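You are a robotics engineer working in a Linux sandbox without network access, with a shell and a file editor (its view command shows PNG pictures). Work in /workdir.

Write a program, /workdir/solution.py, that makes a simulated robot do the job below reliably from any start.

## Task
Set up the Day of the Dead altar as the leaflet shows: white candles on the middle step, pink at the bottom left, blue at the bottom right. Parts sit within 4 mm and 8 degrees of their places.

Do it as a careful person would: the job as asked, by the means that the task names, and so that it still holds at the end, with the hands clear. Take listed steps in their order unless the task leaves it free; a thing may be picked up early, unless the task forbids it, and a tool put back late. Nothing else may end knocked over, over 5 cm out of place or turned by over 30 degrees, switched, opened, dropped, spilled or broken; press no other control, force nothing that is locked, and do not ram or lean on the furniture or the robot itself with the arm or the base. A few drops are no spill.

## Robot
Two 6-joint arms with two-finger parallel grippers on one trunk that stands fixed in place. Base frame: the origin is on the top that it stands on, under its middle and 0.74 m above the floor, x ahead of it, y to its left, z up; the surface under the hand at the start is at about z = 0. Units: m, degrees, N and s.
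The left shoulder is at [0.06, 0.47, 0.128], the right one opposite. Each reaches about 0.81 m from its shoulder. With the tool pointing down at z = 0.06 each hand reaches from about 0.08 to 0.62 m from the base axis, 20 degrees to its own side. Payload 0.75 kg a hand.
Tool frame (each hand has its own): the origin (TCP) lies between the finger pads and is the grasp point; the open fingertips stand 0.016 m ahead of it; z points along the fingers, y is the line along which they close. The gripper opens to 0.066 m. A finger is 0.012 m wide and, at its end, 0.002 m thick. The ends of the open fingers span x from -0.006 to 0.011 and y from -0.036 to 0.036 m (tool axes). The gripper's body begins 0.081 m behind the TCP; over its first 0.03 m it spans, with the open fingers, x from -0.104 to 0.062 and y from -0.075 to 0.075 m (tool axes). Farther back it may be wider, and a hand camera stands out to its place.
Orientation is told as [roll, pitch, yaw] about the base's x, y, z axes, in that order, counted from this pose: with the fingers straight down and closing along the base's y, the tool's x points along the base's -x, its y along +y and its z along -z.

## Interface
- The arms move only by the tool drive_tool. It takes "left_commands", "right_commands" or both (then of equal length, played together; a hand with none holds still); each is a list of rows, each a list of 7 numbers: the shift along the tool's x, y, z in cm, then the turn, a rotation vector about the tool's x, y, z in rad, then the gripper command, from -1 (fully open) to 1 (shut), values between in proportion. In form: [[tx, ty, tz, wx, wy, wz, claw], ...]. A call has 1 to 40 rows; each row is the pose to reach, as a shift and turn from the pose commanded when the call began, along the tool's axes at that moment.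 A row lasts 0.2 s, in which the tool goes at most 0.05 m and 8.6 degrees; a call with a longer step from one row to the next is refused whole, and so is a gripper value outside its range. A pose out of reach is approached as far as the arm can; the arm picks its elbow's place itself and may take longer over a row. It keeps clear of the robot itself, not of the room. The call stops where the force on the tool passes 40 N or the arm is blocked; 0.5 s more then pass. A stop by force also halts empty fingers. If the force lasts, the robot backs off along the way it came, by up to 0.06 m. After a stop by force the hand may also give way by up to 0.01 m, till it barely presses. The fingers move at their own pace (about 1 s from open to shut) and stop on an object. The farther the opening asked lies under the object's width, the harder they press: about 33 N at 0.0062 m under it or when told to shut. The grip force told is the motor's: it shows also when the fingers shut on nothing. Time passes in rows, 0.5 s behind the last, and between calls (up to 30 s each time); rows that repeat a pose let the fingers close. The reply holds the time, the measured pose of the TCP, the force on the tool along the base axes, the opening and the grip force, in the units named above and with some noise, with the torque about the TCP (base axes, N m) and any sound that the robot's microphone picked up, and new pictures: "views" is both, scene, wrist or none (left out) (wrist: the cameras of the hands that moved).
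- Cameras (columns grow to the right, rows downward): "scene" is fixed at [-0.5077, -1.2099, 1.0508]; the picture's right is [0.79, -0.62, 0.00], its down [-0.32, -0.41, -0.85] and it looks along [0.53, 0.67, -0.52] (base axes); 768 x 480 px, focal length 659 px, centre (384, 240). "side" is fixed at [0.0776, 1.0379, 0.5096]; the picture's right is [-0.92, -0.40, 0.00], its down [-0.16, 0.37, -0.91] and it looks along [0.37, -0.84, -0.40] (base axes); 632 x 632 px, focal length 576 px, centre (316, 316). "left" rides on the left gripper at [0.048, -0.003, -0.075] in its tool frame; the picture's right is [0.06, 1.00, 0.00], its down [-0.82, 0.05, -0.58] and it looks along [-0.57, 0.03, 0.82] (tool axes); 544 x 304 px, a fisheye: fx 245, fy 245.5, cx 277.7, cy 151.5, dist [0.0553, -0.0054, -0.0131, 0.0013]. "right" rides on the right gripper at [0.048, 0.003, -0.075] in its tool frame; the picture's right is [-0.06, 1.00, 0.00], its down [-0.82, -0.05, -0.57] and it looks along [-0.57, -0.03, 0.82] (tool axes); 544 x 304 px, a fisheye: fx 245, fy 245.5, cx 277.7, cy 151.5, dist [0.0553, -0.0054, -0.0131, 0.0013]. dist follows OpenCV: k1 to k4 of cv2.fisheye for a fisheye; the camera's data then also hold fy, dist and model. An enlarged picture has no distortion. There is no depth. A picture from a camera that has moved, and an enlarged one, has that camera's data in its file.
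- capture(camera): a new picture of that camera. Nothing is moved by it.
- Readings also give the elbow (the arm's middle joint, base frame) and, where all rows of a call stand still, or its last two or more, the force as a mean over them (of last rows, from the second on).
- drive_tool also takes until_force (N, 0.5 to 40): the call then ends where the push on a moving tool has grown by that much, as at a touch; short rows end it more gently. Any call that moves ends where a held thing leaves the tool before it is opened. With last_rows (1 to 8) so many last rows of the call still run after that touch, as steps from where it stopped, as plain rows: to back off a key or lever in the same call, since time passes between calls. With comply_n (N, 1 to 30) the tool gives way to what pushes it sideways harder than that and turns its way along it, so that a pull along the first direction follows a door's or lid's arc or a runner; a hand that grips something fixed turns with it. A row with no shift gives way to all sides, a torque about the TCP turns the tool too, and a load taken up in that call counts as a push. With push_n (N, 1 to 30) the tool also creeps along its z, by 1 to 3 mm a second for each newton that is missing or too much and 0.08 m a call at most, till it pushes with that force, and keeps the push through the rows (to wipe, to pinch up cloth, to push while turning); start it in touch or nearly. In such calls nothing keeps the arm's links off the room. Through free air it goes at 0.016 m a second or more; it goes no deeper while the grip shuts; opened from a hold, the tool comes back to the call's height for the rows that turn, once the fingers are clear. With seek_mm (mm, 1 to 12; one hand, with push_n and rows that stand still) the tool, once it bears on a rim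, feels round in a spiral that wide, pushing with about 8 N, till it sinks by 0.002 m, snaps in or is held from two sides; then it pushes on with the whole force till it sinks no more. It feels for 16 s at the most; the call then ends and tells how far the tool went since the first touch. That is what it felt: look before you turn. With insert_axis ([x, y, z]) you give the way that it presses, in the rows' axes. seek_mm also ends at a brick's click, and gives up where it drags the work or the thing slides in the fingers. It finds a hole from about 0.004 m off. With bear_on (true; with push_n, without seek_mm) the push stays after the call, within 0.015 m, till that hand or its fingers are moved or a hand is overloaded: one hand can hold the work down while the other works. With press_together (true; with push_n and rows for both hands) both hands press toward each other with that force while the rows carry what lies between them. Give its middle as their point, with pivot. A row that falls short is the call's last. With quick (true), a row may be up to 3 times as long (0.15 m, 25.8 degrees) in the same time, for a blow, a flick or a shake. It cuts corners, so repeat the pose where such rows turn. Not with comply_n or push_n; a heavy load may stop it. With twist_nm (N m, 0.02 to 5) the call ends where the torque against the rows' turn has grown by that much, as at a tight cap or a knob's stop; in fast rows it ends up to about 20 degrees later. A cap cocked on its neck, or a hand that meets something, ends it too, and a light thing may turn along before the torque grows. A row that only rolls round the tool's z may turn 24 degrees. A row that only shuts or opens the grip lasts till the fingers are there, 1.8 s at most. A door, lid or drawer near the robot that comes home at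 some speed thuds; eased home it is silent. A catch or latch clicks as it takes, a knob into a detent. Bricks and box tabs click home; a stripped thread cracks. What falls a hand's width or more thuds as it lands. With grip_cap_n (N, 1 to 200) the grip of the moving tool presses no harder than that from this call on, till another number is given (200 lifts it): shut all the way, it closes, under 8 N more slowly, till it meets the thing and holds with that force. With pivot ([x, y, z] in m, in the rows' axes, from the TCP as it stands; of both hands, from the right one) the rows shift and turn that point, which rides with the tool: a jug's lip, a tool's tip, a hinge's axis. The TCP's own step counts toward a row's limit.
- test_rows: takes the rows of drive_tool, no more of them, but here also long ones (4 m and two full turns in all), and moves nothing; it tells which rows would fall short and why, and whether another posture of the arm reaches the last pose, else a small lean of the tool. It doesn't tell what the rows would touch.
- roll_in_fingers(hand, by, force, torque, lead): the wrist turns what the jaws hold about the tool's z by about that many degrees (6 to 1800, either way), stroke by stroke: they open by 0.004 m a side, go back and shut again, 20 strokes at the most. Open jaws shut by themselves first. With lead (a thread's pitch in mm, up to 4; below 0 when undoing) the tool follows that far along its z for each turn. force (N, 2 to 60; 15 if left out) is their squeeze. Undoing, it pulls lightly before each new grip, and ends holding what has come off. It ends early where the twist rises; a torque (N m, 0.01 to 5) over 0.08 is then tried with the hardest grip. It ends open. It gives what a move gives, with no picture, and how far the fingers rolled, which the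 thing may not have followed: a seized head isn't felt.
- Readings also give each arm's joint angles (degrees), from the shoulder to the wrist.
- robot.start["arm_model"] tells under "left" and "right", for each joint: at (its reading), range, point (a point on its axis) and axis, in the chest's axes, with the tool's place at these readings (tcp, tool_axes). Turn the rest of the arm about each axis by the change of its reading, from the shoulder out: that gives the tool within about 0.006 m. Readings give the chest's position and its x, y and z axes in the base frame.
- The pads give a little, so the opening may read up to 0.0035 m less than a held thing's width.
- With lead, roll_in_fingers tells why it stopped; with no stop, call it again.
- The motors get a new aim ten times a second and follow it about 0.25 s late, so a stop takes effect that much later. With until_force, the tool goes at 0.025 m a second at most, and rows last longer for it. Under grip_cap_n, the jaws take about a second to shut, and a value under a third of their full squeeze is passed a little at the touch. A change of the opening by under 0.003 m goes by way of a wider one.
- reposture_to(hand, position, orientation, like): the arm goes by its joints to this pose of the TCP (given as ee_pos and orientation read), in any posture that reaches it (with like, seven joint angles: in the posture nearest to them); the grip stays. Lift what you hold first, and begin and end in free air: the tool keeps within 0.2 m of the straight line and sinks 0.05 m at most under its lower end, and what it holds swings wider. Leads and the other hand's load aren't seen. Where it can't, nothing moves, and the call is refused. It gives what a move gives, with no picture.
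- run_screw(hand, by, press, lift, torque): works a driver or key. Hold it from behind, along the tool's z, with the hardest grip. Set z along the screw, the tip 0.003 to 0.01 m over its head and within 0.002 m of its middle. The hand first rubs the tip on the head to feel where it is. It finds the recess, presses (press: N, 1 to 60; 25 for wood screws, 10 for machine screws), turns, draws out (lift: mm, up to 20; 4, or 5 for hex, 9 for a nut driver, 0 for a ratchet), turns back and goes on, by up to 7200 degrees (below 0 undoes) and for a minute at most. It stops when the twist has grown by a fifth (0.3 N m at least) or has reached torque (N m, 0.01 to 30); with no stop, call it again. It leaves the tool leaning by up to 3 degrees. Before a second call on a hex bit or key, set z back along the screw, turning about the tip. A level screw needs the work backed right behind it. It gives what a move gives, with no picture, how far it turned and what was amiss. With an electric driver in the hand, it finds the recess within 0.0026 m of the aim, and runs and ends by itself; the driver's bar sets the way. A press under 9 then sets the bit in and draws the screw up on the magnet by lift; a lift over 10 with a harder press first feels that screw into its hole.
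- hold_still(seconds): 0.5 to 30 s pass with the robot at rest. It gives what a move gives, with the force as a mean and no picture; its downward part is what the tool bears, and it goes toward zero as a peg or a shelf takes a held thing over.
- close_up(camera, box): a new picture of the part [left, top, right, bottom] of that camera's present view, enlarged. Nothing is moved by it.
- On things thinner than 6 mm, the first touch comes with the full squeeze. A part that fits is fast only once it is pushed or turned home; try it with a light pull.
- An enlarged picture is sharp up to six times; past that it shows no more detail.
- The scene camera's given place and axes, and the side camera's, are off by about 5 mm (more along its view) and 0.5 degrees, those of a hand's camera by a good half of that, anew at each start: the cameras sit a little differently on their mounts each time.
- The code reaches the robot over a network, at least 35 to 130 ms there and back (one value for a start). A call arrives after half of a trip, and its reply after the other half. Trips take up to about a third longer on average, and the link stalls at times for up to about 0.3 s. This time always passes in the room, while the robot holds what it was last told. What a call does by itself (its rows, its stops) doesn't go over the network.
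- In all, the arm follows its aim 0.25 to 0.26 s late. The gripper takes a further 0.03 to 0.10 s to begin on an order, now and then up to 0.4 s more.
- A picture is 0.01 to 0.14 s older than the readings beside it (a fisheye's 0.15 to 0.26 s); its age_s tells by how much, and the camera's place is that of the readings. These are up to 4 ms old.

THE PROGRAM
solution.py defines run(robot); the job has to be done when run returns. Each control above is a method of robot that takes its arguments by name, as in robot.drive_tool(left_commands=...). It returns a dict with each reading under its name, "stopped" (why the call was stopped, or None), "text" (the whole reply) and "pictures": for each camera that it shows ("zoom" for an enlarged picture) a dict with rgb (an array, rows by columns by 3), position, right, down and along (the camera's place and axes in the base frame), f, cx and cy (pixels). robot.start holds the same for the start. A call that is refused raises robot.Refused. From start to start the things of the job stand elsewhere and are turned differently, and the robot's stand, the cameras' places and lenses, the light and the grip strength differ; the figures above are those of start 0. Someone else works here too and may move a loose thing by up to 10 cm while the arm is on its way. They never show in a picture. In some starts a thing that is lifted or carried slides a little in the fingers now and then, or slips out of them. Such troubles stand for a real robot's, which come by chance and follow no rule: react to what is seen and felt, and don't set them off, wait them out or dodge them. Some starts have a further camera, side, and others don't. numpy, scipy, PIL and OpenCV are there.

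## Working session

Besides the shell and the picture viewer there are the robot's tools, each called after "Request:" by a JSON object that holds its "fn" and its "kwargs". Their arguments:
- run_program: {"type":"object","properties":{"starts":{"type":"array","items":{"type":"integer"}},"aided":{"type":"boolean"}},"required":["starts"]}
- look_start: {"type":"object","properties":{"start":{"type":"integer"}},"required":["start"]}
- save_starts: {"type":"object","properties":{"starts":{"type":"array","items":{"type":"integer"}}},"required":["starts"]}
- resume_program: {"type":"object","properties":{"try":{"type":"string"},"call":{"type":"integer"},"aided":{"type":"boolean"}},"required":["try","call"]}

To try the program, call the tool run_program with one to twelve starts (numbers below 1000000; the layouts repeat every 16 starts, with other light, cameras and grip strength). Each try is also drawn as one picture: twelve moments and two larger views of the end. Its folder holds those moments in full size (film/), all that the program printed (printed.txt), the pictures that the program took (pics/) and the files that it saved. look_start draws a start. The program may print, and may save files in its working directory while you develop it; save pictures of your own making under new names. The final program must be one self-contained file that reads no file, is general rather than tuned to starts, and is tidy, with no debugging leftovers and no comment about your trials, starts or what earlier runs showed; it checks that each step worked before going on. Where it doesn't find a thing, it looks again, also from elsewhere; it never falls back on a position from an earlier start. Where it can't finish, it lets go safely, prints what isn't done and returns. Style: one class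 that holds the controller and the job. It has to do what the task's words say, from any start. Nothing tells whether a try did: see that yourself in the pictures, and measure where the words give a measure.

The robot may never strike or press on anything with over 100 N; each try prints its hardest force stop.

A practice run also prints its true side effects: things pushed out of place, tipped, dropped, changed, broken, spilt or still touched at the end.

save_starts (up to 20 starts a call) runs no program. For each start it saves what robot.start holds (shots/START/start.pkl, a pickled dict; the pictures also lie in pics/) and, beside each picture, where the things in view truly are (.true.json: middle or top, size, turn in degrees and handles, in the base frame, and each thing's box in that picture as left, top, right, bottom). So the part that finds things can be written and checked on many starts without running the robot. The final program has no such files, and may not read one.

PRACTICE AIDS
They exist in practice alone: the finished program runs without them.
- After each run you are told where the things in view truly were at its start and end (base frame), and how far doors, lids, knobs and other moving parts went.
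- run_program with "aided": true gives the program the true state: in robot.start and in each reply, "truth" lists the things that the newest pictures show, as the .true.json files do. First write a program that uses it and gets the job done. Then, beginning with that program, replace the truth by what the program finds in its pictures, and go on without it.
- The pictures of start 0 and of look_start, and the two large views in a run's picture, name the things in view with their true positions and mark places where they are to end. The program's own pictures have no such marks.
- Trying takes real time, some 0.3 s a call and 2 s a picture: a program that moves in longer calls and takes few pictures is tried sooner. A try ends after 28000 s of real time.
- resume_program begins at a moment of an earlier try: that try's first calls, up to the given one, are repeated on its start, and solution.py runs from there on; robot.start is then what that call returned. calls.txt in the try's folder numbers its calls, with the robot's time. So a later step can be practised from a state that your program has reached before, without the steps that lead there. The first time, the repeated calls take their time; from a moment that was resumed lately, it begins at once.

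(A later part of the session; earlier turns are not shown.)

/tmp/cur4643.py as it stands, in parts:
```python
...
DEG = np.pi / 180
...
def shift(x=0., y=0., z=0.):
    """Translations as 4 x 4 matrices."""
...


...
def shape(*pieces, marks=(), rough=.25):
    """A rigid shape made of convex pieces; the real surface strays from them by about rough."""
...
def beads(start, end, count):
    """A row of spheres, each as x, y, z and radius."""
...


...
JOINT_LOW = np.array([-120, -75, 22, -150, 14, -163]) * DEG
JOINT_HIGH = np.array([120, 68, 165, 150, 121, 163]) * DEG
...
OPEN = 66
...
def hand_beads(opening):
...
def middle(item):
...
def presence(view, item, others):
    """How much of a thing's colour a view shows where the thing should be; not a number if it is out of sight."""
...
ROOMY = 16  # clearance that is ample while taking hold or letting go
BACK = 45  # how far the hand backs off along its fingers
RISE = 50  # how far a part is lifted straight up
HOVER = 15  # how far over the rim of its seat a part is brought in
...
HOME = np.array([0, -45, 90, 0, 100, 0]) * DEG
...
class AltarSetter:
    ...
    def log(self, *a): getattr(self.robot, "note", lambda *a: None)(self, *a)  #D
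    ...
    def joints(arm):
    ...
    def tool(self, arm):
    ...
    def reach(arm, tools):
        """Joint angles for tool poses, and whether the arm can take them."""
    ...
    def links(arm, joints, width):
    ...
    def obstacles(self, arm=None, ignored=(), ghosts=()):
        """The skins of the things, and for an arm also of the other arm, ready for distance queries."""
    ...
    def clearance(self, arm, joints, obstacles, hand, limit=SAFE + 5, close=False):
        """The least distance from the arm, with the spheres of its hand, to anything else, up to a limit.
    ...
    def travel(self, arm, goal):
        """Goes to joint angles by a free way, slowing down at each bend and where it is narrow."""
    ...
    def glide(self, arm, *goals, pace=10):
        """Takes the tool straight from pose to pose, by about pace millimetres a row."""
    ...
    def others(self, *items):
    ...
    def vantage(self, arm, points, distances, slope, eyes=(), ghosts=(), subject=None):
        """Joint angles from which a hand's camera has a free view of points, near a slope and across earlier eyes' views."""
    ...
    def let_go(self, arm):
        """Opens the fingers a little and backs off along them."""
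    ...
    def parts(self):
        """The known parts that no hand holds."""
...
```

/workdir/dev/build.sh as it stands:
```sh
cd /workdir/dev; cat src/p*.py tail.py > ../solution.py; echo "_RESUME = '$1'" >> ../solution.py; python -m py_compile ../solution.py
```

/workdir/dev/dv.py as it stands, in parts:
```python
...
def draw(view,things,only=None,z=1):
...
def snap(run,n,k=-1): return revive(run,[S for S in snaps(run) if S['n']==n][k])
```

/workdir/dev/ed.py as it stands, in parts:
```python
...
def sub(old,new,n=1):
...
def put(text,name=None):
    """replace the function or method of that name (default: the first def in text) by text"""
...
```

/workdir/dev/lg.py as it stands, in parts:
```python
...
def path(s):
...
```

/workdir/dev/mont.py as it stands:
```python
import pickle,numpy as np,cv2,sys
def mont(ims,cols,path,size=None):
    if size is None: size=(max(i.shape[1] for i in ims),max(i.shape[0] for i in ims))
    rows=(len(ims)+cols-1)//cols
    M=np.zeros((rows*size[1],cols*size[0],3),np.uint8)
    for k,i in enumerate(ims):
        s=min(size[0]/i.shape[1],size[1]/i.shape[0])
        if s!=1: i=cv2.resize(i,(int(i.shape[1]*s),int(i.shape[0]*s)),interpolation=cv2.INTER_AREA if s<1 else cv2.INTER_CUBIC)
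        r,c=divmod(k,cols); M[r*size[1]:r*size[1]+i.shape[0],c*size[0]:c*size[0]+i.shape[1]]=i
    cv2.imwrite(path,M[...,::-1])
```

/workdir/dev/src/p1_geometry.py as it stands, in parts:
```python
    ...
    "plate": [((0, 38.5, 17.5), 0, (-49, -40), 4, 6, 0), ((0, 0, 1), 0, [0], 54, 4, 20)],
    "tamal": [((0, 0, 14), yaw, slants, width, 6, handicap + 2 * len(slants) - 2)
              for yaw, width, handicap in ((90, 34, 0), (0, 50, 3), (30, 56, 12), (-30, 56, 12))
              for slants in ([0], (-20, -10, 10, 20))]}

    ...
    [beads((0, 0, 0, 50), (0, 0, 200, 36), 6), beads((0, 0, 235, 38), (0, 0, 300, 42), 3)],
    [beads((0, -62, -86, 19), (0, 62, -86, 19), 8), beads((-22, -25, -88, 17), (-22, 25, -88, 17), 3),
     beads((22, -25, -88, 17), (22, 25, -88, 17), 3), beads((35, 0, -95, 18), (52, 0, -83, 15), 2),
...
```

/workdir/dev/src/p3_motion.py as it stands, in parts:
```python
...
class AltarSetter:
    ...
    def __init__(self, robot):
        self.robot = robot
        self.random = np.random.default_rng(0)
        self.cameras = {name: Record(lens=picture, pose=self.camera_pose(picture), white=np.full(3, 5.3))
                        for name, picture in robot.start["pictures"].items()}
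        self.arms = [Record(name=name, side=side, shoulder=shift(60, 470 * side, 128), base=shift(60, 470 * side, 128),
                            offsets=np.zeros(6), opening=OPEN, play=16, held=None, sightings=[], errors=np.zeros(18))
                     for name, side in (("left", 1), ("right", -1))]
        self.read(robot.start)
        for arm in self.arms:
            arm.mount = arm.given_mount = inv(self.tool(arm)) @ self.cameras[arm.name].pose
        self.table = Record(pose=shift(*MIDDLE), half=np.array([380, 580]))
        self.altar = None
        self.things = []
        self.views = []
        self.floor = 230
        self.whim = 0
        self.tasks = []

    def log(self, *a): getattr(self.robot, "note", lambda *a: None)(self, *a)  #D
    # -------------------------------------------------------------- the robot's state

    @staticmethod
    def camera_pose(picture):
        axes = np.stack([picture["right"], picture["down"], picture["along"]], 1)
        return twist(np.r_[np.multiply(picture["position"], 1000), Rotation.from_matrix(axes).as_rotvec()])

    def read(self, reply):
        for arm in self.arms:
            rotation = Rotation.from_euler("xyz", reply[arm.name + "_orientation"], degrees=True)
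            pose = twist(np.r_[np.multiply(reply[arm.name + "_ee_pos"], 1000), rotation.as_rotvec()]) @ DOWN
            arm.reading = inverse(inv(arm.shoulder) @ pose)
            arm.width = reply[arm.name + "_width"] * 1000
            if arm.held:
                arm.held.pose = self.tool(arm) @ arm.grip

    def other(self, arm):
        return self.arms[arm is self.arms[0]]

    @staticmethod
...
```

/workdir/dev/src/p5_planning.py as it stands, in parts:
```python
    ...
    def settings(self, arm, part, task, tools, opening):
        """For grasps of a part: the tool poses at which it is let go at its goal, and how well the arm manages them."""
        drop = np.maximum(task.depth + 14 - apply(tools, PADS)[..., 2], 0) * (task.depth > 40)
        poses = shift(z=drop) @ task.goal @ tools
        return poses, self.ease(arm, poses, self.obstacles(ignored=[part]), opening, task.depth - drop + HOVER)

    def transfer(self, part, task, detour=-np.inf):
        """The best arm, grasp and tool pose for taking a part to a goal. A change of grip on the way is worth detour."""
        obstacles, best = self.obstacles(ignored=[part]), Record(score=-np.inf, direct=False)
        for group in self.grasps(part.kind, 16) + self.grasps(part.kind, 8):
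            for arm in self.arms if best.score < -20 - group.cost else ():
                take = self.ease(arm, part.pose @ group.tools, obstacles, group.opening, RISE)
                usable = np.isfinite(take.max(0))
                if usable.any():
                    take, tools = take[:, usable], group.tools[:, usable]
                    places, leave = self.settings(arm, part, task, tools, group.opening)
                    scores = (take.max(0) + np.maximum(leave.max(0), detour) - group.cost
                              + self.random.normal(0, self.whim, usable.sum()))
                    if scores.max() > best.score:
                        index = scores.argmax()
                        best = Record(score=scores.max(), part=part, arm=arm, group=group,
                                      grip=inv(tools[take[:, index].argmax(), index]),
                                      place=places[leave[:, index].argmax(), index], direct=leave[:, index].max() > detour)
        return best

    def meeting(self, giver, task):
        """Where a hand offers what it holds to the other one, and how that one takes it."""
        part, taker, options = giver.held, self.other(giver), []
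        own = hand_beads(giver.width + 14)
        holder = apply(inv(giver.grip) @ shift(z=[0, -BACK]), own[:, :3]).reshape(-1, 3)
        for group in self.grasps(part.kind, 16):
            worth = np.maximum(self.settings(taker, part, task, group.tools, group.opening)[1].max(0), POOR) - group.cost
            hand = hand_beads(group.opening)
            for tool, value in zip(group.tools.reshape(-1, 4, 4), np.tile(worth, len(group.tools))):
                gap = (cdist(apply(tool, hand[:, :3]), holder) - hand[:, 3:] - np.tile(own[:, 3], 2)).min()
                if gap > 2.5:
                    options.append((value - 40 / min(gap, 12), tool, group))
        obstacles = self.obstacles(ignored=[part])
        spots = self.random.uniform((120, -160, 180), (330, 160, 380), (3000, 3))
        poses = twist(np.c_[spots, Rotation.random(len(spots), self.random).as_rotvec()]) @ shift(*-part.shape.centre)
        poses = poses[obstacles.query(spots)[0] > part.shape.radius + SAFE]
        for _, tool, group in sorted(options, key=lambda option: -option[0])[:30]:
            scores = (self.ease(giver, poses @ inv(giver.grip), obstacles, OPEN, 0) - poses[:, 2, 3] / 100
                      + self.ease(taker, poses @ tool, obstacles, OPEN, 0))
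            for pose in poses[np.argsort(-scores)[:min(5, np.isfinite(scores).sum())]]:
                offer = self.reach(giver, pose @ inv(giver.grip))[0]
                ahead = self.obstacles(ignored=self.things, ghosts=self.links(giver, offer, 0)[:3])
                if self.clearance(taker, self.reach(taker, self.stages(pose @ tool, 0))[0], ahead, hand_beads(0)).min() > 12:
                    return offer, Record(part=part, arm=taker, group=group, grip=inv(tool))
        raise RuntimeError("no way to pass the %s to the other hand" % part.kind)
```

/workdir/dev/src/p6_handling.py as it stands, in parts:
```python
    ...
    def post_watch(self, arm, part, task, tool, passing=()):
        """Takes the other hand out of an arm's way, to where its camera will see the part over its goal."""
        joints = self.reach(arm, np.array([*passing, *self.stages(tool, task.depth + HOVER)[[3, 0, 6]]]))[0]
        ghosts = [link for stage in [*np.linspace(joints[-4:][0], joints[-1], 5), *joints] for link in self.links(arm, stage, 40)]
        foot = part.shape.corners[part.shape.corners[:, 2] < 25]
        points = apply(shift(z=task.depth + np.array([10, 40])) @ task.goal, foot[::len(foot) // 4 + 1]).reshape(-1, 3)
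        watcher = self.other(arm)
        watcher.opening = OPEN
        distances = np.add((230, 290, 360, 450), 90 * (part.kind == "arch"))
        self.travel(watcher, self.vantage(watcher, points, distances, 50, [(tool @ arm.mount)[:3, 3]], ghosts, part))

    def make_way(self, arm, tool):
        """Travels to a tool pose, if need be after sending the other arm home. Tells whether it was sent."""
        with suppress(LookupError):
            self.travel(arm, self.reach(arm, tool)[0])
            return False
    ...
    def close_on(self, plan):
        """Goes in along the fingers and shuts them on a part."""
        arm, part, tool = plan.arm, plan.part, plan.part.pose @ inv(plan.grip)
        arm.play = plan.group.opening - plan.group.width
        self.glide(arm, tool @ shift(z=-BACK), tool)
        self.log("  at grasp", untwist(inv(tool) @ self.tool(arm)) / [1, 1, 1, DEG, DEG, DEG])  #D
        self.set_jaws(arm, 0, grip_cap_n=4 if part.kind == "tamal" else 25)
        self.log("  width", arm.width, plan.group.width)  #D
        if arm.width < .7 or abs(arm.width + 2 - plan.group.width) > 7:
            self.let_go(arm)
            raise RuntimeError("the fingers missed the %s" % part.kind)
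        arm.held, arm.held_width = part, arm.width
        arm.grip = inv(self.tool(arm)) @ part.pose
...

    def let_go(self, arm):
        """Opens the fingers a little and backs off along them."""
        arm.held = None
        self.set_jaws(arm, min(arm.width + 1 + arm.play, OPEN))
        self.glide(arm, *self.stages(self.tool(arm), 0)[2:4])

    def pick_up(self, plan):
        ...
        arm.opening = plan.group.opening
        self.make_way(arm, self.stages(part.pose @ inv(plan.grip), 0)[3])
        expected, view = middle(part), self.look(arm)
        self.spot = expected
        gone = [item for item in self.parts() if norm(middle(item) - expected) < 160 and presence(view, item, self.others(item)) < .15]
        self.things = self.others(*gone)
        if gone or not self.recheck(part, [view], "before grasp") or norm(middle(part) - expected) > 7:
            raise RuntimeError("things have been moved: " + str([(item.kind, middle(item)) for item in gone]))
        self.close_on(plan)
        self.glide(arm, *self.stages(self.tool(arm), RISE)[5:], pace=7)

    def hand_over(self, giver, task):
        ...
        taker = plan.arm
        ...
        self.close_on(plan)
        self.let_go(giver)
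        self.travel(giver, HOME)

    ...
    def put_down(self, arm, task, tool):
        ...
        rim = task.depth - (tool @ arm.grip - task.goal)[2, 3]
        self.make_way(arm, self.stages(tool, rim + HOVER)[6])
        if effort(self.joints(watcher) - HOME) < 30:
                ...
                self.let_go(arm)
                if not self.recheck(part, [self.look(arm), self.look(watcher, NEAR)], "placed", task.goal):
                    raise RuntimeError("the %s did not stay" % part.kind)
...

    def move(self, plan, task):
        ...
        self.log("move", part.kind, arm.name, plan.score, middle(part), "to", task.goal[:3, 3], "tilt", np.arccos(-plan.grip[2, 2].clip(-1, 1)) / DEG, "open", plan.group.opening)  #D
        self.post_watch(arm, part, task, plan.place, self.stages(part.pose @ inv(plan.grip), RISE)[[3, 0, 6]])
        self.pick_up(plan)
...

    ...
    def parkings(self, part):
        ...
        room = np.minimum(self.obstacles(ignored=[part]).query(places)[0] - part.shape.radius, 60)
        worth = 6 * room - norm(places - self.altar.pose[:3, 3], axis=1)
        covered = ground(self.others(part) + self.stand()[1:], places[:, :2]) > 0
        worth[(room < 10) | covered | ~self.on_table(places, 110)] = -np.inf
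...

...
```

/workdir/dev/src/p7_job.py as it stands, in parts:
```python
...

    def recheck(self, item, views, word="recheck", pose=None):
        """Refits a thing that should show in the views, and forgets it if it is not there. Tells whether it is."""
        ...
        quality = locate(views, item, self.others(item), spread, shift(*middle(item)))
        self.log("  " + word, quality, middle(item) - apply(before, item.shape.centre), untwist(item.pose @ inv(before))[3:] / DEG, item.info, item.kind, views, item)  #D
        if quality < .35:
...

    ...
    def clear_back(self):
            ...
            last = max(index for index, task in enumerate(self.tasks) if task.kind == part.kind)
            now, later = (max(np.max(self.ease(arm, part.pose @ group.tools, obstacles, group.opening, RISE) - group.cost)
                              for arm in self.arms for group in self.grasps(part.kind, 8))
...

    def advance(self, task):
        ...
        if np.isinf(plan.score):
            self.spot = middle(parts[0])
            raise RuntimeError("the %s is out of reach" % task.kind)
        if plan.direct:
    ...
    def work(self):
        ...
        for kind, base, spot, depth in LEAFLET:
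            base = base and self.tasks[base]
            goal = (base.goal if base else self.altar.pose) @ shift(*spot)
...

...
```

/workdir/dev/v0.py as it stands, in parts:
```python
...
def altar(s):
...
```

```bash
cd /workdir/dev; ls /workdir/runs; grep -n "measure" /workdir/runs/010_start17/notes.txt | head -30 | cut -c1-80; grep -n "move" /workdir/runs/010_start17/notes.txt | cut -c1-100
```

```text
002_start1
003_start4
004_start1
005_start1
005_start4
006_start4
006_start9
007_start9
008_start16
008_start17
008_start18
008_start19
009_start20
009_start21
009_start22
009_start23
009_start24
009_start25
009_start26
009_start27
009_start28
009_start29
009_start30
009_start31
010_start16
010_start17
010_start21
010_start23
011_start16
011_start17
012_start16
013_start16
52:68 215   measure 0.84 [-0.68  0.12 -0.04  0.96  0.01  0.18]
54:71 218   measure 0.74 [ 0.04  0.05 -0.16  0.07  0.52 -0.07]
76:89 264   measure 0.67 [ 0.21 -0.02 -2.46 -0.1   1.03  0.29]
79:92 267   measure 0.80 [-0.22 -0.09 -0.28 -0.16 -0.41 -0.24]
99:115 324   measure 0.69 [ 1.26 -0.06  1.05  0.15  1.7  -0.29]
102:118 326   measure 0.72 [-0.04 -0.01 -1.82 -0.21 -1.28  0.11]
121:144 442   measure 0.73 [ 3.14  0.31 -0.55 -0.31 -2.79  0.31]
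123:147 444   measure 0.73 [-0.22  0.01 -0.06  0.04 -0.    0.04]
144:171 552   measure 0.74 [ 1.18  0.68  0.07 -2.06  2.6   0.84]
147:174 555   measure 0.72 [-0.12  0.29  0.28 -0.3  -0.58 -0.06]
153:179 561   measure 0.74 [ 0.05  0.15 -0.13 -0.13  0.89 -0.12]
164:190 581   measure 0.71 [ 0.03  0.07 -0.16  0.02  0.23  0.02]
174:199 597   measure 0.73 [ 0.03  0.04 -0.47  0.13  1.39 -0.15]
183:207 610   measure 0.75 [ 0.41 -0.   -0.11 -0.12  0.18 -0.01]
193:216 625   measure 0.73 [-0.12 -0.06 -0.09  0.11  1.64 -0.1 ]
205:230 670   measure 0.83 [-1.    1.48  0.74 -5.32  1.28 -0.58]
208:233 673   measure 0.77 [ 0.32  0.17  0.1  -0.44 -0.04  0.14]
228:251 724   measure 0.69 [-0.74  0.08 -0.63  0.13 -3.4  -0.13]
231:254 727   measure 0.78 [-0.15 -0.18  0.11  0.33  0.11 -0.03]
237:259 734   measure 0.73 [ 0.35  0.12  0.34 -0.27 -0.67  0.02]
242:263 738   measure 0.73 [-0.04  0.01  0.14  0.17 -0.19 -0.07]
268:286 800   measure 0.60 [ 0.42 -0.1   0.93 -1.09 -0.4   0.37]
271:289 802   measure 0.55 [ 0.31 -0.05  0.01 -0.17 -0.14  0.08]
285:304 838   measure 0.64 [-2.9   0.52  0.53 -0.2   3.46  0.07]
288:307 840   measure 0.75 [ 0.04 -0.    0.23 -0.14 -0.32 -0.01]
304:324 883   measure 0.77 [ 2.45  0.28 -1.05 -0.58  1.32  0.36]
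307:327 885   measure 0.77 [ 0.17 -0.08  0.06  0.01 -0.18 -0.  ]
323:345 933   measure 0.85 [-0.15 -0.39 -2.38  0.02  0.08  0.18]
326:348 935   measure 0.83 [ 0.12  0.02  0.03 -0.03  0.02 -0.  ]
340:363 980   measure 0.87 [ 0.24 -0.39  0.18  0.13 -0.86 -1.01]
46:59 168 move tamal left -14.47 True [203.13 225.28  11.72] 10.00
65:77 228 move arch left -15.51 True [416.26 342.93 115.74] 35.53
69:80 240 move cross right -15.00 True [ 376.36 -362.93   82.94] 30.00
93:105 293 move vase left -14.52 True [ 44.87 214.39  29.57] 20.00
109:123 334 move vase left -20.13 True [304.3  454.4   29.39] 40.00
115:132 396 move marigold right -25.97 True [ 197.52 -186.83   27.3 ] 70.00
135:158 468 move marigold right -26.13 True [511.72 -84.07  14.15] 80.00
138:159 472 move ring left -33.64 True [312.33 295.81   8.63] 0.00
199:220 636 move bowl right -13.38 True [ 179.09 -328.84   21.1 ] 7.00
216:239 682 move candlestick left -13.29 True [134.57 267.15  22.86] 10.00
221:242 698 move candlestick right -13.77 True [110.29  90.96  22.98] 10.00
252:271 752 move candlestick left -12.90 True [134.57 267.15  22.86] 10.00
257:274 765 move candlestick left -14.85 True [134.57 267.15  22.86] 20.00
261:277 772 move white candle right -15.02 True [ 319.89 -272.33   52.74] 30.00
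279:295 812 move white candle right -12.91 True [ 297.25 -369.93   53.51] 0.00
297:314 853 move pink candle right -15.49 True [ 286.01 -418.75   53.17] 30.00
317:335 900 move blue candle right -12.67 True [ 308.74 -321.27   51.66] 0.00
334:354 946 move plate left -25.09 True [ 103.03 -211.45   11.51] 40.00
350:372 992 move tamal left -26.69 True [ 20.26 121.51  13.21] 20.00
```

```bash
cd /workdir/dev; cat > /tmp/h.py <<'E'
import sys; sys.path.insert(0,'/workdir/dev')
from dv import *
ims=[]
for n in (89,144,230,286,324,363):
    A,V,p=snap('010_17',n); v=V[1]; arm=[a for a in A.arms if a.held][0]
    L=A.links(arm,A.joints(arm),arm.width); v.robot=[]
    im=draw(v,L); im=np.where((im==(255,0,0)).all(2,keepdims=True),im,(255*(v.rgb/255)**.5).astype('u1')); ims.append(im)
mont(ims,3,'/tmp/a.png',(544,544))
E
python /tmp/h.py
```

```text
(no output)
```

View /tmp/a.png

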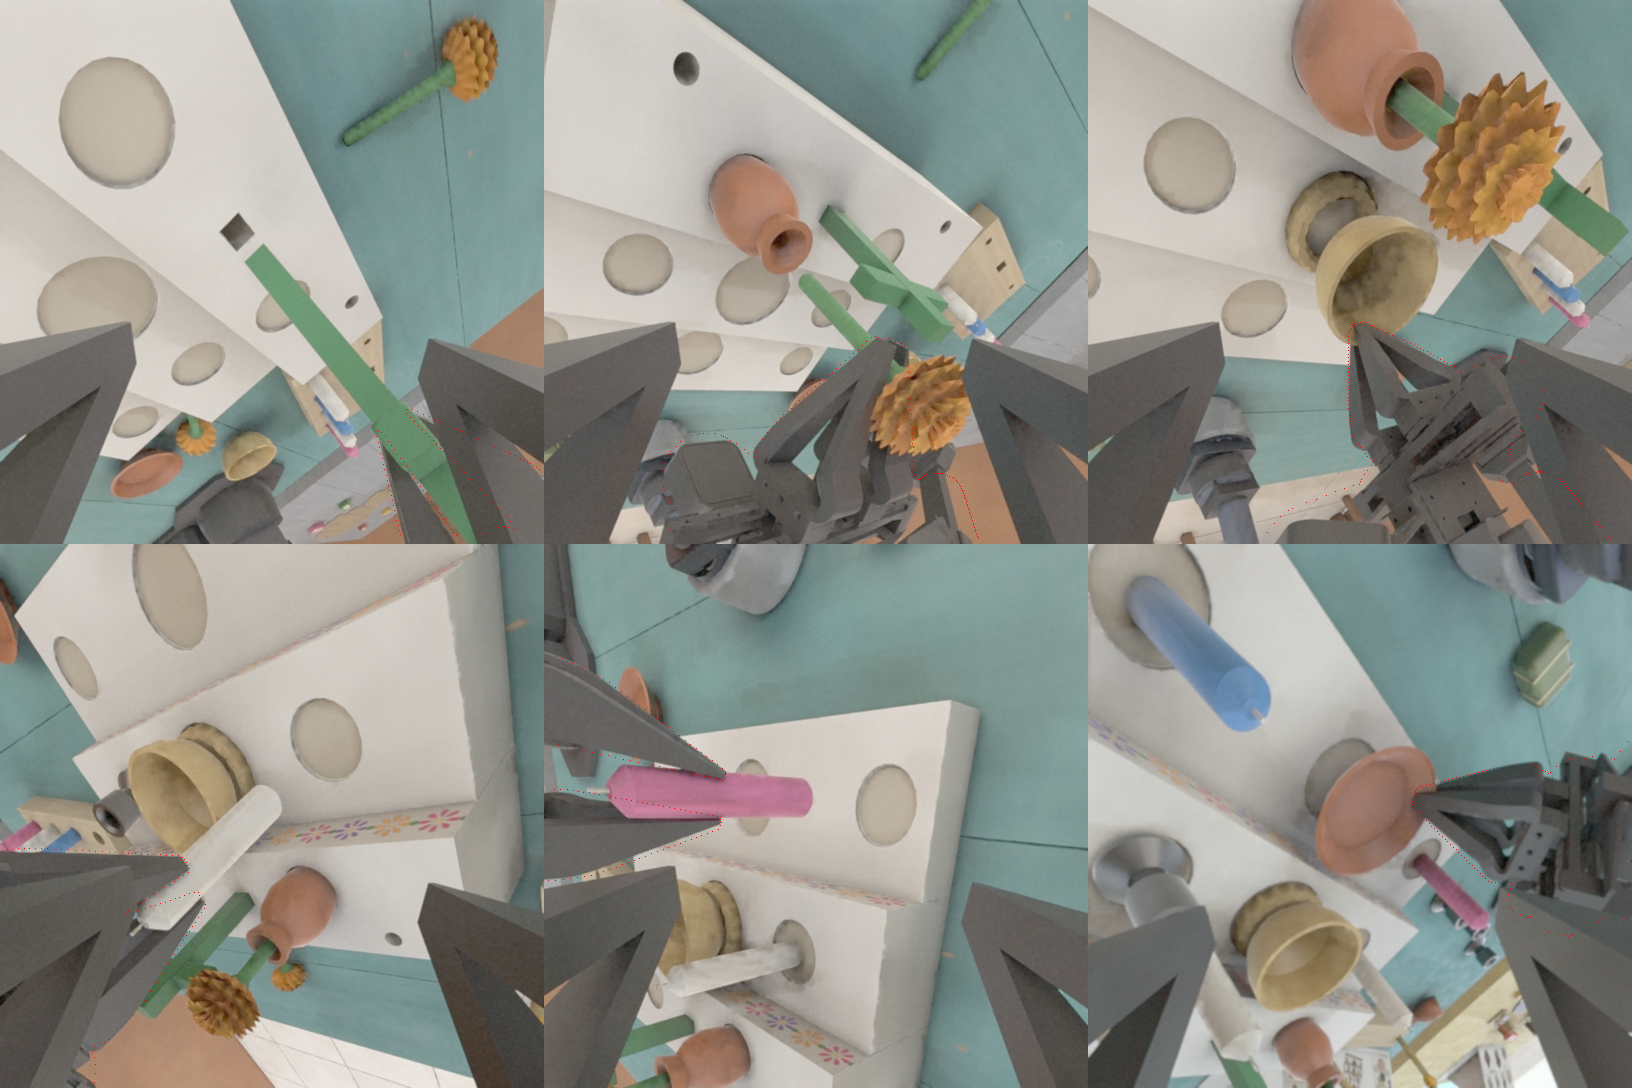

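```bash
cd /workdir/dev; cat > /tmp/e.py <<'E'
import sys; sys.path.insert(0,'/workdir/dev')
from ed import *
sub("beads((0, -62, -86, 19), (0, 62, -86, 19), 8)","beads((0, -60, -90, 19), (0, 60, -90, 19), 8)")
sub('''    "tamal": [((0, 0, 14), yaw, slants, width, 6, handicap + 2 * len(slants) - 2)
              for yaw, width, handicap in ((90, 34, 0), (0, 50, 3), (30, 56, 12), (-30, 56, 12))
              for slants in ([0], (-20, -10, 10, 20))]}''','''    "tamal": [((0, 0, z), yaw, slants, width, 6, handicap + 3 * (z - 14))
              for yaw, width, handicap in ((90, 34, 0), (0, 50, 3), (30, 56, 12), (-30, 56, 12), (60, 46, 12), (-60, 46, 12))
              for z, slants in ((14, [0]), (16, (-15, -10, 10, 15)))]}''')
put('''
    @staticmethod
    def stages(part, tools, rise=0):
        """Tool poses, three on the way of an empty hand away from a part there, and three on that of a hand with it."""
        back, raised = tools @ shift(z=-BACK), shift(z=rise) @ tools
        if part.kind == "tamal":
            back = shift(z=BACK) @ tools
        return np.stack([tools, (tools + back) / 2, back, shift(z=35) @ back,
                         (tools + raised) / 2, raised, raised + (back - tools) * .45])
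''')
put('''
    def ease(self, arm, stages, obstacles, opening):
        """How well an arm can go through the stages of taking hold or letting go; -inf where it cannot."""
        joints = self.reach(arm, stages)[0].reshape(len(stages), -1, 6)
        spare = np.minimum(joints - JOINT_LOW, JOINT_HIGH - joints).min((0, 2)) / DEG
        room = np.where((spare > 2) & (np.ptp(joints, axis=0).max(1) < 1), ROOMY, 0.)
        for stage in joints:
            room[room > 2] = np.minimum(room[room > 2], self.clearance(
                arm, stage[room > 2], obstacles, hand_beads(opening), ROOMY, close=True))
        tilt = np.arccos(-stages[0, ..., 2, 2].clip(-1, 1)).ravel()
        cost = (80 / np.maximum(room, 1) + 40 / np.clip(spare, 1, 30)
                + joints[0, :, 3] ** 2 + joints[0, :, 5] ** 2 / 4 + 2 * tilt ** 2)
        return np.where(room > 2, -cost, -np.inf).reshape(stages.shape[1:-2])
''')
sub("return poses, self.ease(arm, poses, self.obstacles(ignored=[part]), opening, task.depth - drop + HOVER)",
    "stages = self.stages(part, poses, task.depth - drop + HOVER)\n        return poses, self.ease(arm, stages, self.obstacles(ignored=[part]), opening)")
sub("take = self.ease(arm, part.pose @ group.tools, obstacles, group.opening, RISE)","take = self.ease(arm, self.stages(part, part.pose @ group.tools, RISE), obstacles, group.opening)")
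sub("self.ease(giver, poses @ inv(giver.grip), obstacles, OPEN, 0)","self.ease(giver, self.stages(part, poses @ inv(giver.grip)), obstacles, OPEN)")
sub("self.ease(taker, poses @ tool, obstacles, OPEN, 0)","self.ease(taker, self.stages(part, poses @ tool), obstacles, OPEN)")
sub("self.stages(pose @ tool, 0)","self.stages(part, pose @ tool)")
sub("self.stages(tool, task.depth + HOVER)","self.stages(part, tool, task.depth + HOVER)")
sub("self.glide(arm, tool @ shift(z=-BACK), tool)","self.glide(arm, *self.stages(part, tool)[[2, 0]])")
sub("            self.let_go(arm)\n            raise","            self.let_go(arm, part)\n            raise")
sub("def let_go(self, arm):","def let_go(self, arm, part):")
sub("self.stages(self.tool(arm), 0)","self.stages(part, self.tool(arm))")
sub("self.stages(part.pose @ inv(plan.grip), 0)","self.stages(part, part.pose @ inv(plan.grip))")
sub("self.stages(self.tool(arm), RISE)","self.stages(part, self.tool(arm), RISE)")
sub("self.let_go(giver)","self.let_go(giver, plan.part)")
sub("self.stages(tool, rim + HOVER)","self.stages(part, tool, rim + HOVER)",2)
sub("self.let_go(arm)\n","self.let_go(arm, part)\n")
sub("self.stages(part.pose @ inv(plan.grip), RISE)","self.stages(part, part.pose @ inv(plan.grip), RISE)")
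sub("self.ease(arm, part.pose @ group.tools, obstacles, group.opening, RISE)","self.ease(arm, self.stages(part, part.pose @ group.tools, RISE), obstacles, group.opening)")
E
python /tmp/e.py; timeout 200 python dry.py 27 24 | cut -c1-140
```

```text
===== 27
   8     0 back tamal [603.  -4.  11.] -56.6 -inf
   8     0 move tamal left -66.9 [603.  -4.  11.] to [140.  60.  -0.] tilt 41.0 open 66
  11    40 move arch left -16.7 [532. 433. 116.] to [492.  70.  58.] tilt 41.4 open 27
  12    80 move cross right -21.8 [ 487. -236.   82.] by the other hand
  14   127 deliver cross left [462.  70.  58.]
  15   159 move vase left -17.1 [240. 304.  30.] to [453. 140.  91.] tilt 40.0 open 60
  16   207 move vase left -20.5 [448. 445.  30.] to [454.  -0.  91.] tilt 50.0 open 60
  18   254 move marigold right -28.8 [ 421. -416.   13.] to [453. 140. 103.] tilt 90.0 open 25
  19   274    route right 32 3 [23. 14.]
  19   299 move marigold right -19.8 [ 603. -220.   13.] to [454.  -0. 103.] tilt 70.0 open 25
  21   305    route right 76 5 [19. 28.]
  22   351 move ring left -23.8 [447. 328.   9.] to [377.  70.  59.] tilt 10.0 open 28
  24   394 move bowl right -14.6 [ 203. -319.   21.] to [377.  70.  67.] tilt 21.1 open 22
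  26   442 move candlestick left -13.0 [349. 286.  22.] to [376. 165.  59.] tilt 10.0 open 46
  27   474 move candlestick left -14.6 [358. 522.  23.] to [377. -25.  59.] tilt 20.0 open 46
  29   514 move candlestick left -12.7 [349. 404.  23.] to [281. 204.  27.] tilt 0.0 open 46
  30   550 move candlestick left -14.7 [146. 322.  23.] to [282. -66.  27.] tilt 20.0 open 46
  32   588 move white candle right -18.5 [ 413. -160.   53.] to [376. 165.  81.] tilt 50.0 open 34
  33   633 move white candle right -13.6 [ 411. -260.   53.] to [377. -25.  81.] tilt 20.0 open 34
  34   673 move pink candle right -18.5 [ 411. -310.   53.] to [281. 204.  49.] tilt 50.0 open 34
  35   691    route right 32 4 [23. 27.]
  36   715 move blue candle right -12.8 [ 412. -210.   53.] to [282. -66.  49.] tilt 10.0 open 34
  37   753 move plate right -21.2 [ 190. -177.   11.] to [282.  69.  27.] tilt 40.0 open 20
  37   791 move tamal right -19.6 [140.  60.  12.] to [282.  69.  37.] tilt 30.0 open 50
  38   861 UNDONE []
===== 24
  39     0 back plate [  88. -131.   11.] -12.0 -16.0
  47     0 move arch left -14.6 [374. 497. 116.] to [344. 119.  58.] tilt 18.0 open 27
  47    40 move cross right -21.5 [ 327. -227.   83.] by the other hand
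  48    87 deliver cross left [314. 120.  58.]
  49   120 move vase left -16.5 [194. 600.  30.] to [307. 190.  91.] tilt 40.0 open 60
  51   151    route left 59 5 [22. 20.]
  51   178 move vase left -17.2 [140. 348.  30.] to [306.  50.  91.] tilt 40.0 open 60
  53   201    route left 34 4 [22. 21.]
  55   224 move marigold left -29.7 [489.  35.  17.] to [307. 190. 103.] tilt 80.0 open 25
  57   228    route left 188 5 [30. 12.]
  57   278 move marigold right -18.1 [ 451. -204.   13.] to [306.  50. 103.] tilt 70.0 open 25
  59   326 move ring left -23.1 [262. 411.   8.] to [229. 120.  59.] tilt 10.0 open 28
  61   368 move bowl right -14.3 [ 108. -258.   22.] to [229. 120.  67.] tilt 21.1 open 22
  63   416 move candlestick left -13.2 [275. 619.  23.] to [230. 215.  59.] tilt 10.0 open 46
  65   457 move candlestick left -14.3 [213. 492.  23.] to [229.  25.  59.] tilt 20.0 open 46
  66   499 move candlestick left -13.7 [413. 176.  23.] to [135. 256.  27.] tilt 20.0 open 46
  67   503    route left 34 4 [30. 27.]
  68   523    route left 52 5 [23. 21.]
  68   546 move candlestick left -15.3 [-47. 315.  23.] to [133. -14.  27.] tilt 20.0 open 46
  70   582 move white candle left -14.1 [ 254. -150.   53.] to [230. 215.  81.] tilt 30.0 open 34
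  71   623 move white candle right -12.9 [ 252. -250.   54.] to [229.  25.  81.] tilt 10.0 open 34
  72   663 move pink candle right -19.8 [ 251. -300.   53.] to [135. 256.  49.] tilt 50.0 open 34
  74   709 move blue candle right -12.8 [ 253. -200.   53.] to [133. -14.  49.] tilt 10.0 open 34
  78   745 move plate right -17.1 [  88. -131.   11.] to [ 120. -280.    0.] tilt 40.0 open 20
  79   745 TROUBLE LookupError('no view for the left arm')
  83   755 move plate right -16.4 [  88. -131.   11.] to [ 120. -280.    0.] tilt 40.0 open 20
  85   796 move plate left -24.3 [ 120. -280.   11.] to [134. 121.  27.] tilt 40.0 open 12
  85   822    route left 35 4 [22. 20.]
  86   841 move tamal left -19.4 [301. 497.  13.] to [134. 121.  37.] tilt 0.0 open 66
  87   915 UNDONE []
```

```bash
cd /workdir/dev; cat > /tmp/e.py <<'E'
import sys; sys.path.insert(0,'/workdir/dev')
from ed import *
sub('''        self.travel(watcher, self.vantage(watcher, points, distances, 50, [(tool @ arm.mount)[:3, 3]], ghosts, part))
''','''        try:
            self.travel(watcher, self.vantage(watcher, points, distances, 50, [(tool @ arm.mount)[:3, 3]], ghosts, part))
        except LookupError:
            self.log("   no watch")  #D
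            self.travel(watcher, HOME)
''')
sub('''        worth = 6 * room - norm(places - self.altar.pose[:3, 3], axis=1)
''','''        worth = self.random.normal(6 * room - norm(places - self.altar.pose[:3, 3], axis=1), 40 * self.whim)
''')
sub('''            self.spot = middle(parts[0])
''','''            self.spot, task.tries = middle(parts[0]), task.tries + 2
''')
sub('''        self.whim = 0
''','''        self.whim = 0
        self.spot = None
''')
sub("base = base and self.tasks[base]","base = None if base is None else self.tasks[base]")
sub('''            raise RuntimeError("things have been moved: " + str([(item.kind, middle(item)) for item in gone]))''',
'''            self.log("  gone", [(item.kind, middle(item)) for item in gone], [view])  #D
            raise RuntimeError("things have been moved")''')
sub('''        gone = [item''','''        self.log("  presence", *[(item.kind, round(float(presence(view, item, self.others(item))), 2)) for item in self.parts() if norm(middle(item) - expected) < 160])  #D
        gone = [item''')
sub('views, word="recheck", pose=None)','views, pose=None)')
sub('self.log("  " + word, quality','self.log("  " + {"pick_up": "before grasp", "put_down": "placed"}.get(__import__("sys")._getframe(1).f_code.co_name, "recheck"), quality')
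sub(', "before grasp")',')'); sub('"placed", task.goal','task.goal')
E
python /tmp/e.py; sh build.sh
```

```text
(no output)
```

Request:
{"fn": "run_program", "kwargs": {"starts": [27,24,17,23], "aided": true}}

```text
start 27: the program ran to its end; ended at 1153 s after 482 calls; force stops 0; side effects: none; picture: runs/014_start27/film.png
truly, at the start (base frame, m): wooden cross middle [0.484, -0.236, 0.084], turned -91.0 degrees; clay candlestick middle [0.358, 0.522, 0.022], turned 120.0 degrees; altar candle middle [0.41, -0.16, 0.052], turned -91.0 degrees; clay candlestick middle [0.347, 0.287, 0.022], turned 146.0 degrees; altar candle middle [0.408, -0.26, 0.052], turned -91.0 degrees; clay candlestick middle [0.349, 0.405, 0.022], turned -55.0 degrees; altar candle middle [0.407, -0.31, 0.052], turned -91.0 degrees; clay candlestick middle [0.145, 0.323, 0.022], turned -35.0 degrees; altar candle middle [0.409, -0.21, 0.052], turned -91.0 degrees; bud vase middle [0.239, 0.305, 0.029], turned 119.0 degrees; paper marigold middle [0.416, -0.416, 0.014], turned 89.0 degrees; bud vase middle [0.448, 0.445, 0.029], turned 0.0 degrees; paper marigold middle [0.601, -0.22, 0.014], turned -165.0 degrees; cane arch middle [0.532, 0.433, 0.117], turned -88.0 degrees; vine ring middle [0.447, 0.327, 0.008], turned -81.0 degrees; gourd bowl middle [0.2, -0.318, 0.021], turned 133.0 degrees
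truly, at the end (base frame, m): wooden cross middle [0.46, 0.07, 0.136], turned 89.0 degrees; clay candlestick middle [0.375, -0.025, 0.081], turned 136.0 degrees; altar candle middle [0.376, 0.166, 0.127], turned 2.0 degrees; clay candlestick middle [0.376, 0.165, 0.081], turned 131.0 degrees; altar candle middle [0.375, -0.024, 0.127], turned -106.0 degrees; clay candlestick middle [0.28, 0.205, 0.049], turned -85.0 degrees; altar candle middle [0.28, 0.206, 0.095], turned -136.0 degrees; clay candlestick middle [0.281, -0.065, 0.049], turned -173.0 degrees; altar candle middle [0.281, -0.065, 0.095], turned -63.0 degrees; bud vase middle [0.453, 0.139, 0.12], turned -91.0 degrees; paper marigold middle [0.453, 0.14, 0.157], turned 108.0 degrees; bud vase middle [0.453, -0.001, 0.12], turned 90.0 degrees; paper marigold middle [0.452, 0.0, 0.157], turned 155.0 degrees; cane arch middle [0.49, 0.07, 0.169], turned -90.0 degrees; vine ring middle [0.374, 0.071, 0.067], turned 115.0 degrees; gourd bowl middle [0.374, 0.071, 0.088], turned -107.0 degrees
real 1224 cpu 81

start 24: the program ran to its end; ended at 1570 s after 594 calls; force stops 0; side effects: none; picture: runs/014_start24/film.png
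truly, at the start (base frame, m): wooden cross middle [0.325, -0.227, 0.084], turned -91.0 degrees; clay candlestick middle [0.206, 0.492, 0.022], turned -169.0 degrees; altar candle middle [0.251, -0.151, 0.052], turned -91.0 degrees; clay candlestick middle [-0.052, 0.313, 0.022], turned 155.0 degrees; altar candle middle [0.249, -0.251, 0.052], turned -91.0 degrees; clay candlestick middle [0.408, 0.177, 0.022], turned 48.0 degrees; altar candle middle [0.248, -0.301, 0.052], turned -91.0 degrees; clay candlestick middle [0.268, 0.62, 0.022], turned -179.0 degrees; altar candle middle [0.25, -0.201, 0.052], turned -91.0 degrees; bud vase middle [0.186, 0.6, 0.029], turned 141.0 degrees; paper marigold middle [0.448, -0.203, 0.014], turned -3.0 degrees; bud vase middle [0.134, 0.347, 0.029], turned 178.0 degrees; paper marigold middle [0.488, 0.037, 0.014], turned 86.0 degrees; cane arch middle [0.367, 0.498, 0.117], turned -90.0 degrees; vine ring middle [0.256, 0.411, 0.008], turned -107.0 degrees; gourd bowl middle [0.106, -0.259, 0.021], turned 68.0 degrees
truly, at the end (base frame, m): wooden cross middle [0.31, 0.12, 0.136], turned 90.0 degrees; clay candlestick middle [0.129, 0.255, 0.049], turned 101.0 degrees; altar candle middle [0.224, 0.217, 0.127], turned -75.0 degrees; clay candlestick middle [0.13, -0.016, 0.049], turned -175.0 degrees; altar candle middle [0.225, 0.026, 0.127], turned -89.0 degrees; clay candlestick middle [0.225, 0.026, 0.081], turned -117.0 degrees; altar candle middle [0.129, 0.255, 0.095], turned -119.0 degrees; clay candlestick middle [0.225, 0.217, 0.081], turned 15.0 degrees; altar candle middle [0.13, -0.015, 0.095], turned -65.0 degrees; bud vase middle [0.302, 0.189, 0.12], turned -156.0 degrees; paper marigold middle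 [0.302, 0.05, 0.157], turned 33.0 degrees; bud vase middle [0.303, 0.049, 0.12], turned 134.0 degrees; paper marigold middle [0.302, 0.19, 0.157], turned 71.0 degrees; cane arch middle [0.34, 0.12, 0.169], turned -90.0 degrees; vine ring middle [0.225, 0.12, 0.067], turned -180.0 degrees; gourd bowl middle [0.224, 0.12, 0.088], turned -175.0 degrees
real 1564 cpu 100

start 17: the program ran to its end; ended at 1381 s after 473 calls; force stops 0; side effects: none; picture: runs/014_start17/film.png
truly, at the start (base frame, m): wooden cross middle [0.377, -0.361, 0.084], turned -103.0 degrees; clay candlestick middle [0.108, 0.091, 0.022], turned 124.0 degrees; altar candle middle [0.32, -0.272, 0.052], turned -103.0 degrees; clay candlestick middle [0.22, 0.5, 0.022], turned -151.0 degrees; altar candle middle [0.298, -0.369, 0.052], turned -103.0 degrees; clay candlestick middle [0.193, 0.366, 0.022], turned 25.0 degrees; altar candle middle [0.287, -0.418, 0.052], turned -103.0 degrees; clay candlestick middle [0.131, 0.267, 0.022], turned -70.0 degrees; altar candle middle [0.309, -0.32, 0.052], turned -103.0 degrees; bud vase middle [0.041, 0.214, 0.029], turned -98.0 degrees; paper marigold middle [0.51, -0.081, 0.014], turned 84.0 degrees; bud vase middle [0.3, 0.456, 0.029], turned -33.0 degrees; paper marigold middle [0.197, -0.186, 0.027], turned 140.0 degrees; cane arch middle [0.412, 0.345, 0.117], turned -89.0 degrees; vine ring middle [0.309, 0.297, 0.008], turned 109.0 degrees; gourd bowl middle [0.179, -0.329, 0.021], turned 28.0 degrees
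truly, at the end (base frame, m): wooden cross middle [0.36, 0.02, 0.136], turned -90.0 degrees; clay candlestick middle [0.274, -0.076, 0.081], turned -176.0 degrees; altar candle middle [0.275, 0.116, 0.127], turned -16.0 degrees; clay candlestick middle [0.18, -0.115, 0.049], turned -16.0 degrees; altar candle middle [0.274, -0.076, 0.127], turned -94.0 degrees; clay candlestick middle [0.179, 0.154, 0.049], turned -20.0 degrees; altar candle middle [0.179, 0.155, 0.095], turned -136.0 degrees; clay candlestick middle [0.275, 0.116, 0.081], turned -129.0 degrees; altar candle middle [0.18, -0.115, 0.095], turned -52.0 degrees; bud vase middle [0.352, 0.089, 0.12], turned -50.0 degrees; paper marigold middle [0.351, 0.088, 0.157], turned 74.0 degrees; bud vase middle [0.353, -0.05, 0.12], turned -100.0 degrees; paper marigold middle [0.352, -0.05, 0.157], turned 71.0 degrees; cane arch middle [0.411, 0.367, 0.117], turned -89.0 degrees; vine ring middle [0.309, 0.297, 0.008], turned 109.0 degrees; gourd bowl middle [0.179, -0.329, 0.021], turned 28.0 degrees
real 1400 cpu 186

start 23: the program ran to its end; ended at 1069 s after 431 calls; force stops 0; side effects: none; picture: runs/014_start23/film.png
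truly, at the start (base frame, m): wooden cross middle [0.552, -0.365, 0.084], turned -86.0 degrees; clay candlestick middle [0.146, 0.252, 0.022], turned 54.0 degrees; altar candle middle [0.472, -0.295, 0.052], turned -86.0 degrees; clay candlestick middle [0.148, 0.35, 0.022], turned -149.0 degrees; altar candle middle [0.479, -0.395, 0.052], turned -86.0 degrees; clay candlestick middle [0.276, 0.181, 0.022], turned 69.0 degrees; altar candle middle [0.482, -0.445, 0.052], turned -86.0 degrees; clay candlestick middle [0.406, 0.473, 0.022], turned -127.0 degrees; altar candle middle [0.476, -0.345, 0.052], turned -86.0 degrees; bud vase middle [0.062, 0.244, 0.029], turned 23.0 degrees; paper marigold middle [0.562, -0.196, 0.014], turned 176.0 degrees; bud vase middle [0.389, 0.191, 0.029], turned 52.0 degrees; paper marigold middle [0.364, -0.379, 0.014], turned 149.0 degrees; cane arch middle [0.523, 0.322, 0.117], turned -97.0 degrees; vine ring middle [0.641, -0.077, 0.008], turned 155.0 degrees; gourd bowl middle [0.251, -0.347, 0.021], turned -50.0 degrees
truly, at the end (base frame, m): wooden cross middle [0.46, -0.03, 0.136], turned -90.0 degrees; clay candlestick middle [0.28, 0.105, 0.049], turned 25.0 degrees; altar candle middle [0.376, 0.065, 0.127], turned -2.0 degrees; clay candlestick middle [0.281, -0.165, 0.049], turned 1.0 degrees; altar candle middle [0.376, -0.125, 0.127], turned 15.0 degrees; clay candlestick middle [0.376, 0.065, 0.081], turned 54.0 degrees; altar candle middle [0.28, 0.105, 0.095], turned -57.0 degrees; clay candlestick middle [0.376, -0.125, 0.081], turned -143.0 degrees; altar candle middle [0.281, -0.165, 0.095], turned -44.0 degrees; bud vase middle [0.452, 0.04, 0.12], turned -97.0 degrees; paper marigold middle [0.454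, -0.102, 0.157], turned 130.0 degrees; bud vase middle [0.452, -0.101, 0.12], turned 159.0 degrees; paper marigold middle [0.453, 0.039, 0.157], turned 91.0 degrees; cane arch middle [0.49, -0.03, 0.169], turned -90.0 degrees; vine ring middle [0.375, -0.03, 0.067], turned 115.0 degrees; gourd bowl middle [0.375, -0.03, 0.088], turned 49.0 degrees
real 1099 cpu 72
```

```bash
cd /workdir/runs; for s in 17 23 24 27; do echo == $s; grep -h "TROUBLE\|UNDONE\|!!\|gone\|no watch\|CRASH" 014_start$s/notes.txt | cut -c1-150; done; python ../dev/st.py 014
```

```text
== 17
60 177   gone [('arch', array([416.36, 342.73, 115.98])), ('ring', array([312.44, 295.98,   8.75]))]
60 177 TROUBLE RuntimeError('things have been moved')
73 226   gone [('ring', array([312.41, 296.21,   8.9 ]))]
73 226 TROUBLE RuntimeError('things have been moved')
86 280   gone [('arch', array([416.11, 342.85, 115.91])), ('ring', array([312.2 , 296.41,   8.29]))]
86 280 TROUBLE RuntimeError('things have been moved')
245 718 TROUBLE RuntimeError('no place to put the ring down')
247 740 TROUBLE RuntimeError('no place to put the ring down')
249 754 TROUBLE RuntimeError('no place to put the ring down')
251 768 TROUBLE RuntimeError('no place to put the ring down')
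253 782 TROUBLE RuntimeError('no place to put the ring down')
255 797 TROUBLE RuntimeError('no place to put the ring down')
257 812 TROUBLE RuntimeError('no place to put the ring down')
259 826 TROUBLE RuntimeError('no place to put the ring down')
261 840 TROUBLE RuntimeError('no place to put the ring down')
348 1043   gone [('bowl', array([ 179.11, -328.75,   21.5 ]))]
348 1043 TROUBLE RuntimeError('things have been moved')
473 1381 UNDONE ['arch', 'ring', 'bowl']
== 23
167 426   gone []
167 426 TROUBLE RuntimeError('things have been moved')
431 1069 UNDONE []
== 24
57 133    no watch
156 417 TROUBLE RuntimeError('the left arm stopped: it did not follow')
171 467 TROUBLE RuntimeError('the left arm stopped: it did not follow')
203 553 TROUBLE RuntimeError('the left arm stopped: it did not follow')
223 625 TROUBLE RuntimeError('the marigold has turned in the fingers')
226 633    no watch
234 654 TROUBLE RuntimeError('the right arm stopped: it did not follow')
249 707 TROUBLE RuntimeError('the right arm stopped: it did not follow')
297 840   gone []
297 840 TROUBLE RuntimeError('things have been moved')
520 1374    no watch
594 1570 UNDONE []
== 27
216 526   gone []
216 526 TROUBLE RuntimeError('things have been moved')
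482 1152 UNDONE []Traceback (most recent call last):
  File "/workdir/runs/../dev/st.py", line 16, in <module>
    print(kind,len(g('width')),'q',q('before grasp'),q('measure'),q('placed'),'w',g('width')[:,0].min(),g('width')[:,0].max(),'pre',abs(g('before grasp')[:,1:4]).max(0),'inhand',abs(g('measure')[:,1:7]).max(0),'placed z',np.percentile(g('placed')[:,3],[0,50,100]),'xy/tilt',abs(g('placed')[:,[1,2,4,5]]).max(0))
                                                     ~^^^^^^^^^^^
  File "/workdir/runs/../dev/st.py", line 15, in <lambda>
    g=lambda k:np.array(d.get(k,[[0]*7])); q=lambda k:'%d/%d'%(np.nanmin(g(k)[:,0])*100,np.nanmedian(g(k)[:,0])*100)
                                                                         ~^^^
  File "/workdir/runs/../dev/st.py", line 15, in <lambda>
    g=lambda k:np.array(d.get(k,[[0]*7])); q=lambda k:'%d/%d'%(np.nanmin(g(k)[:,0])*100,np.nanmedian(g(k)[:,0])*100)
               ~~~~~~~~^^^^^^^^^^^^^^^^^^
ValueError: setting an array element with a sequence. The requested array has an inhomogeneous shape after 1 dimensions. The detected shape was (4,) + inhomogeneous part.
```

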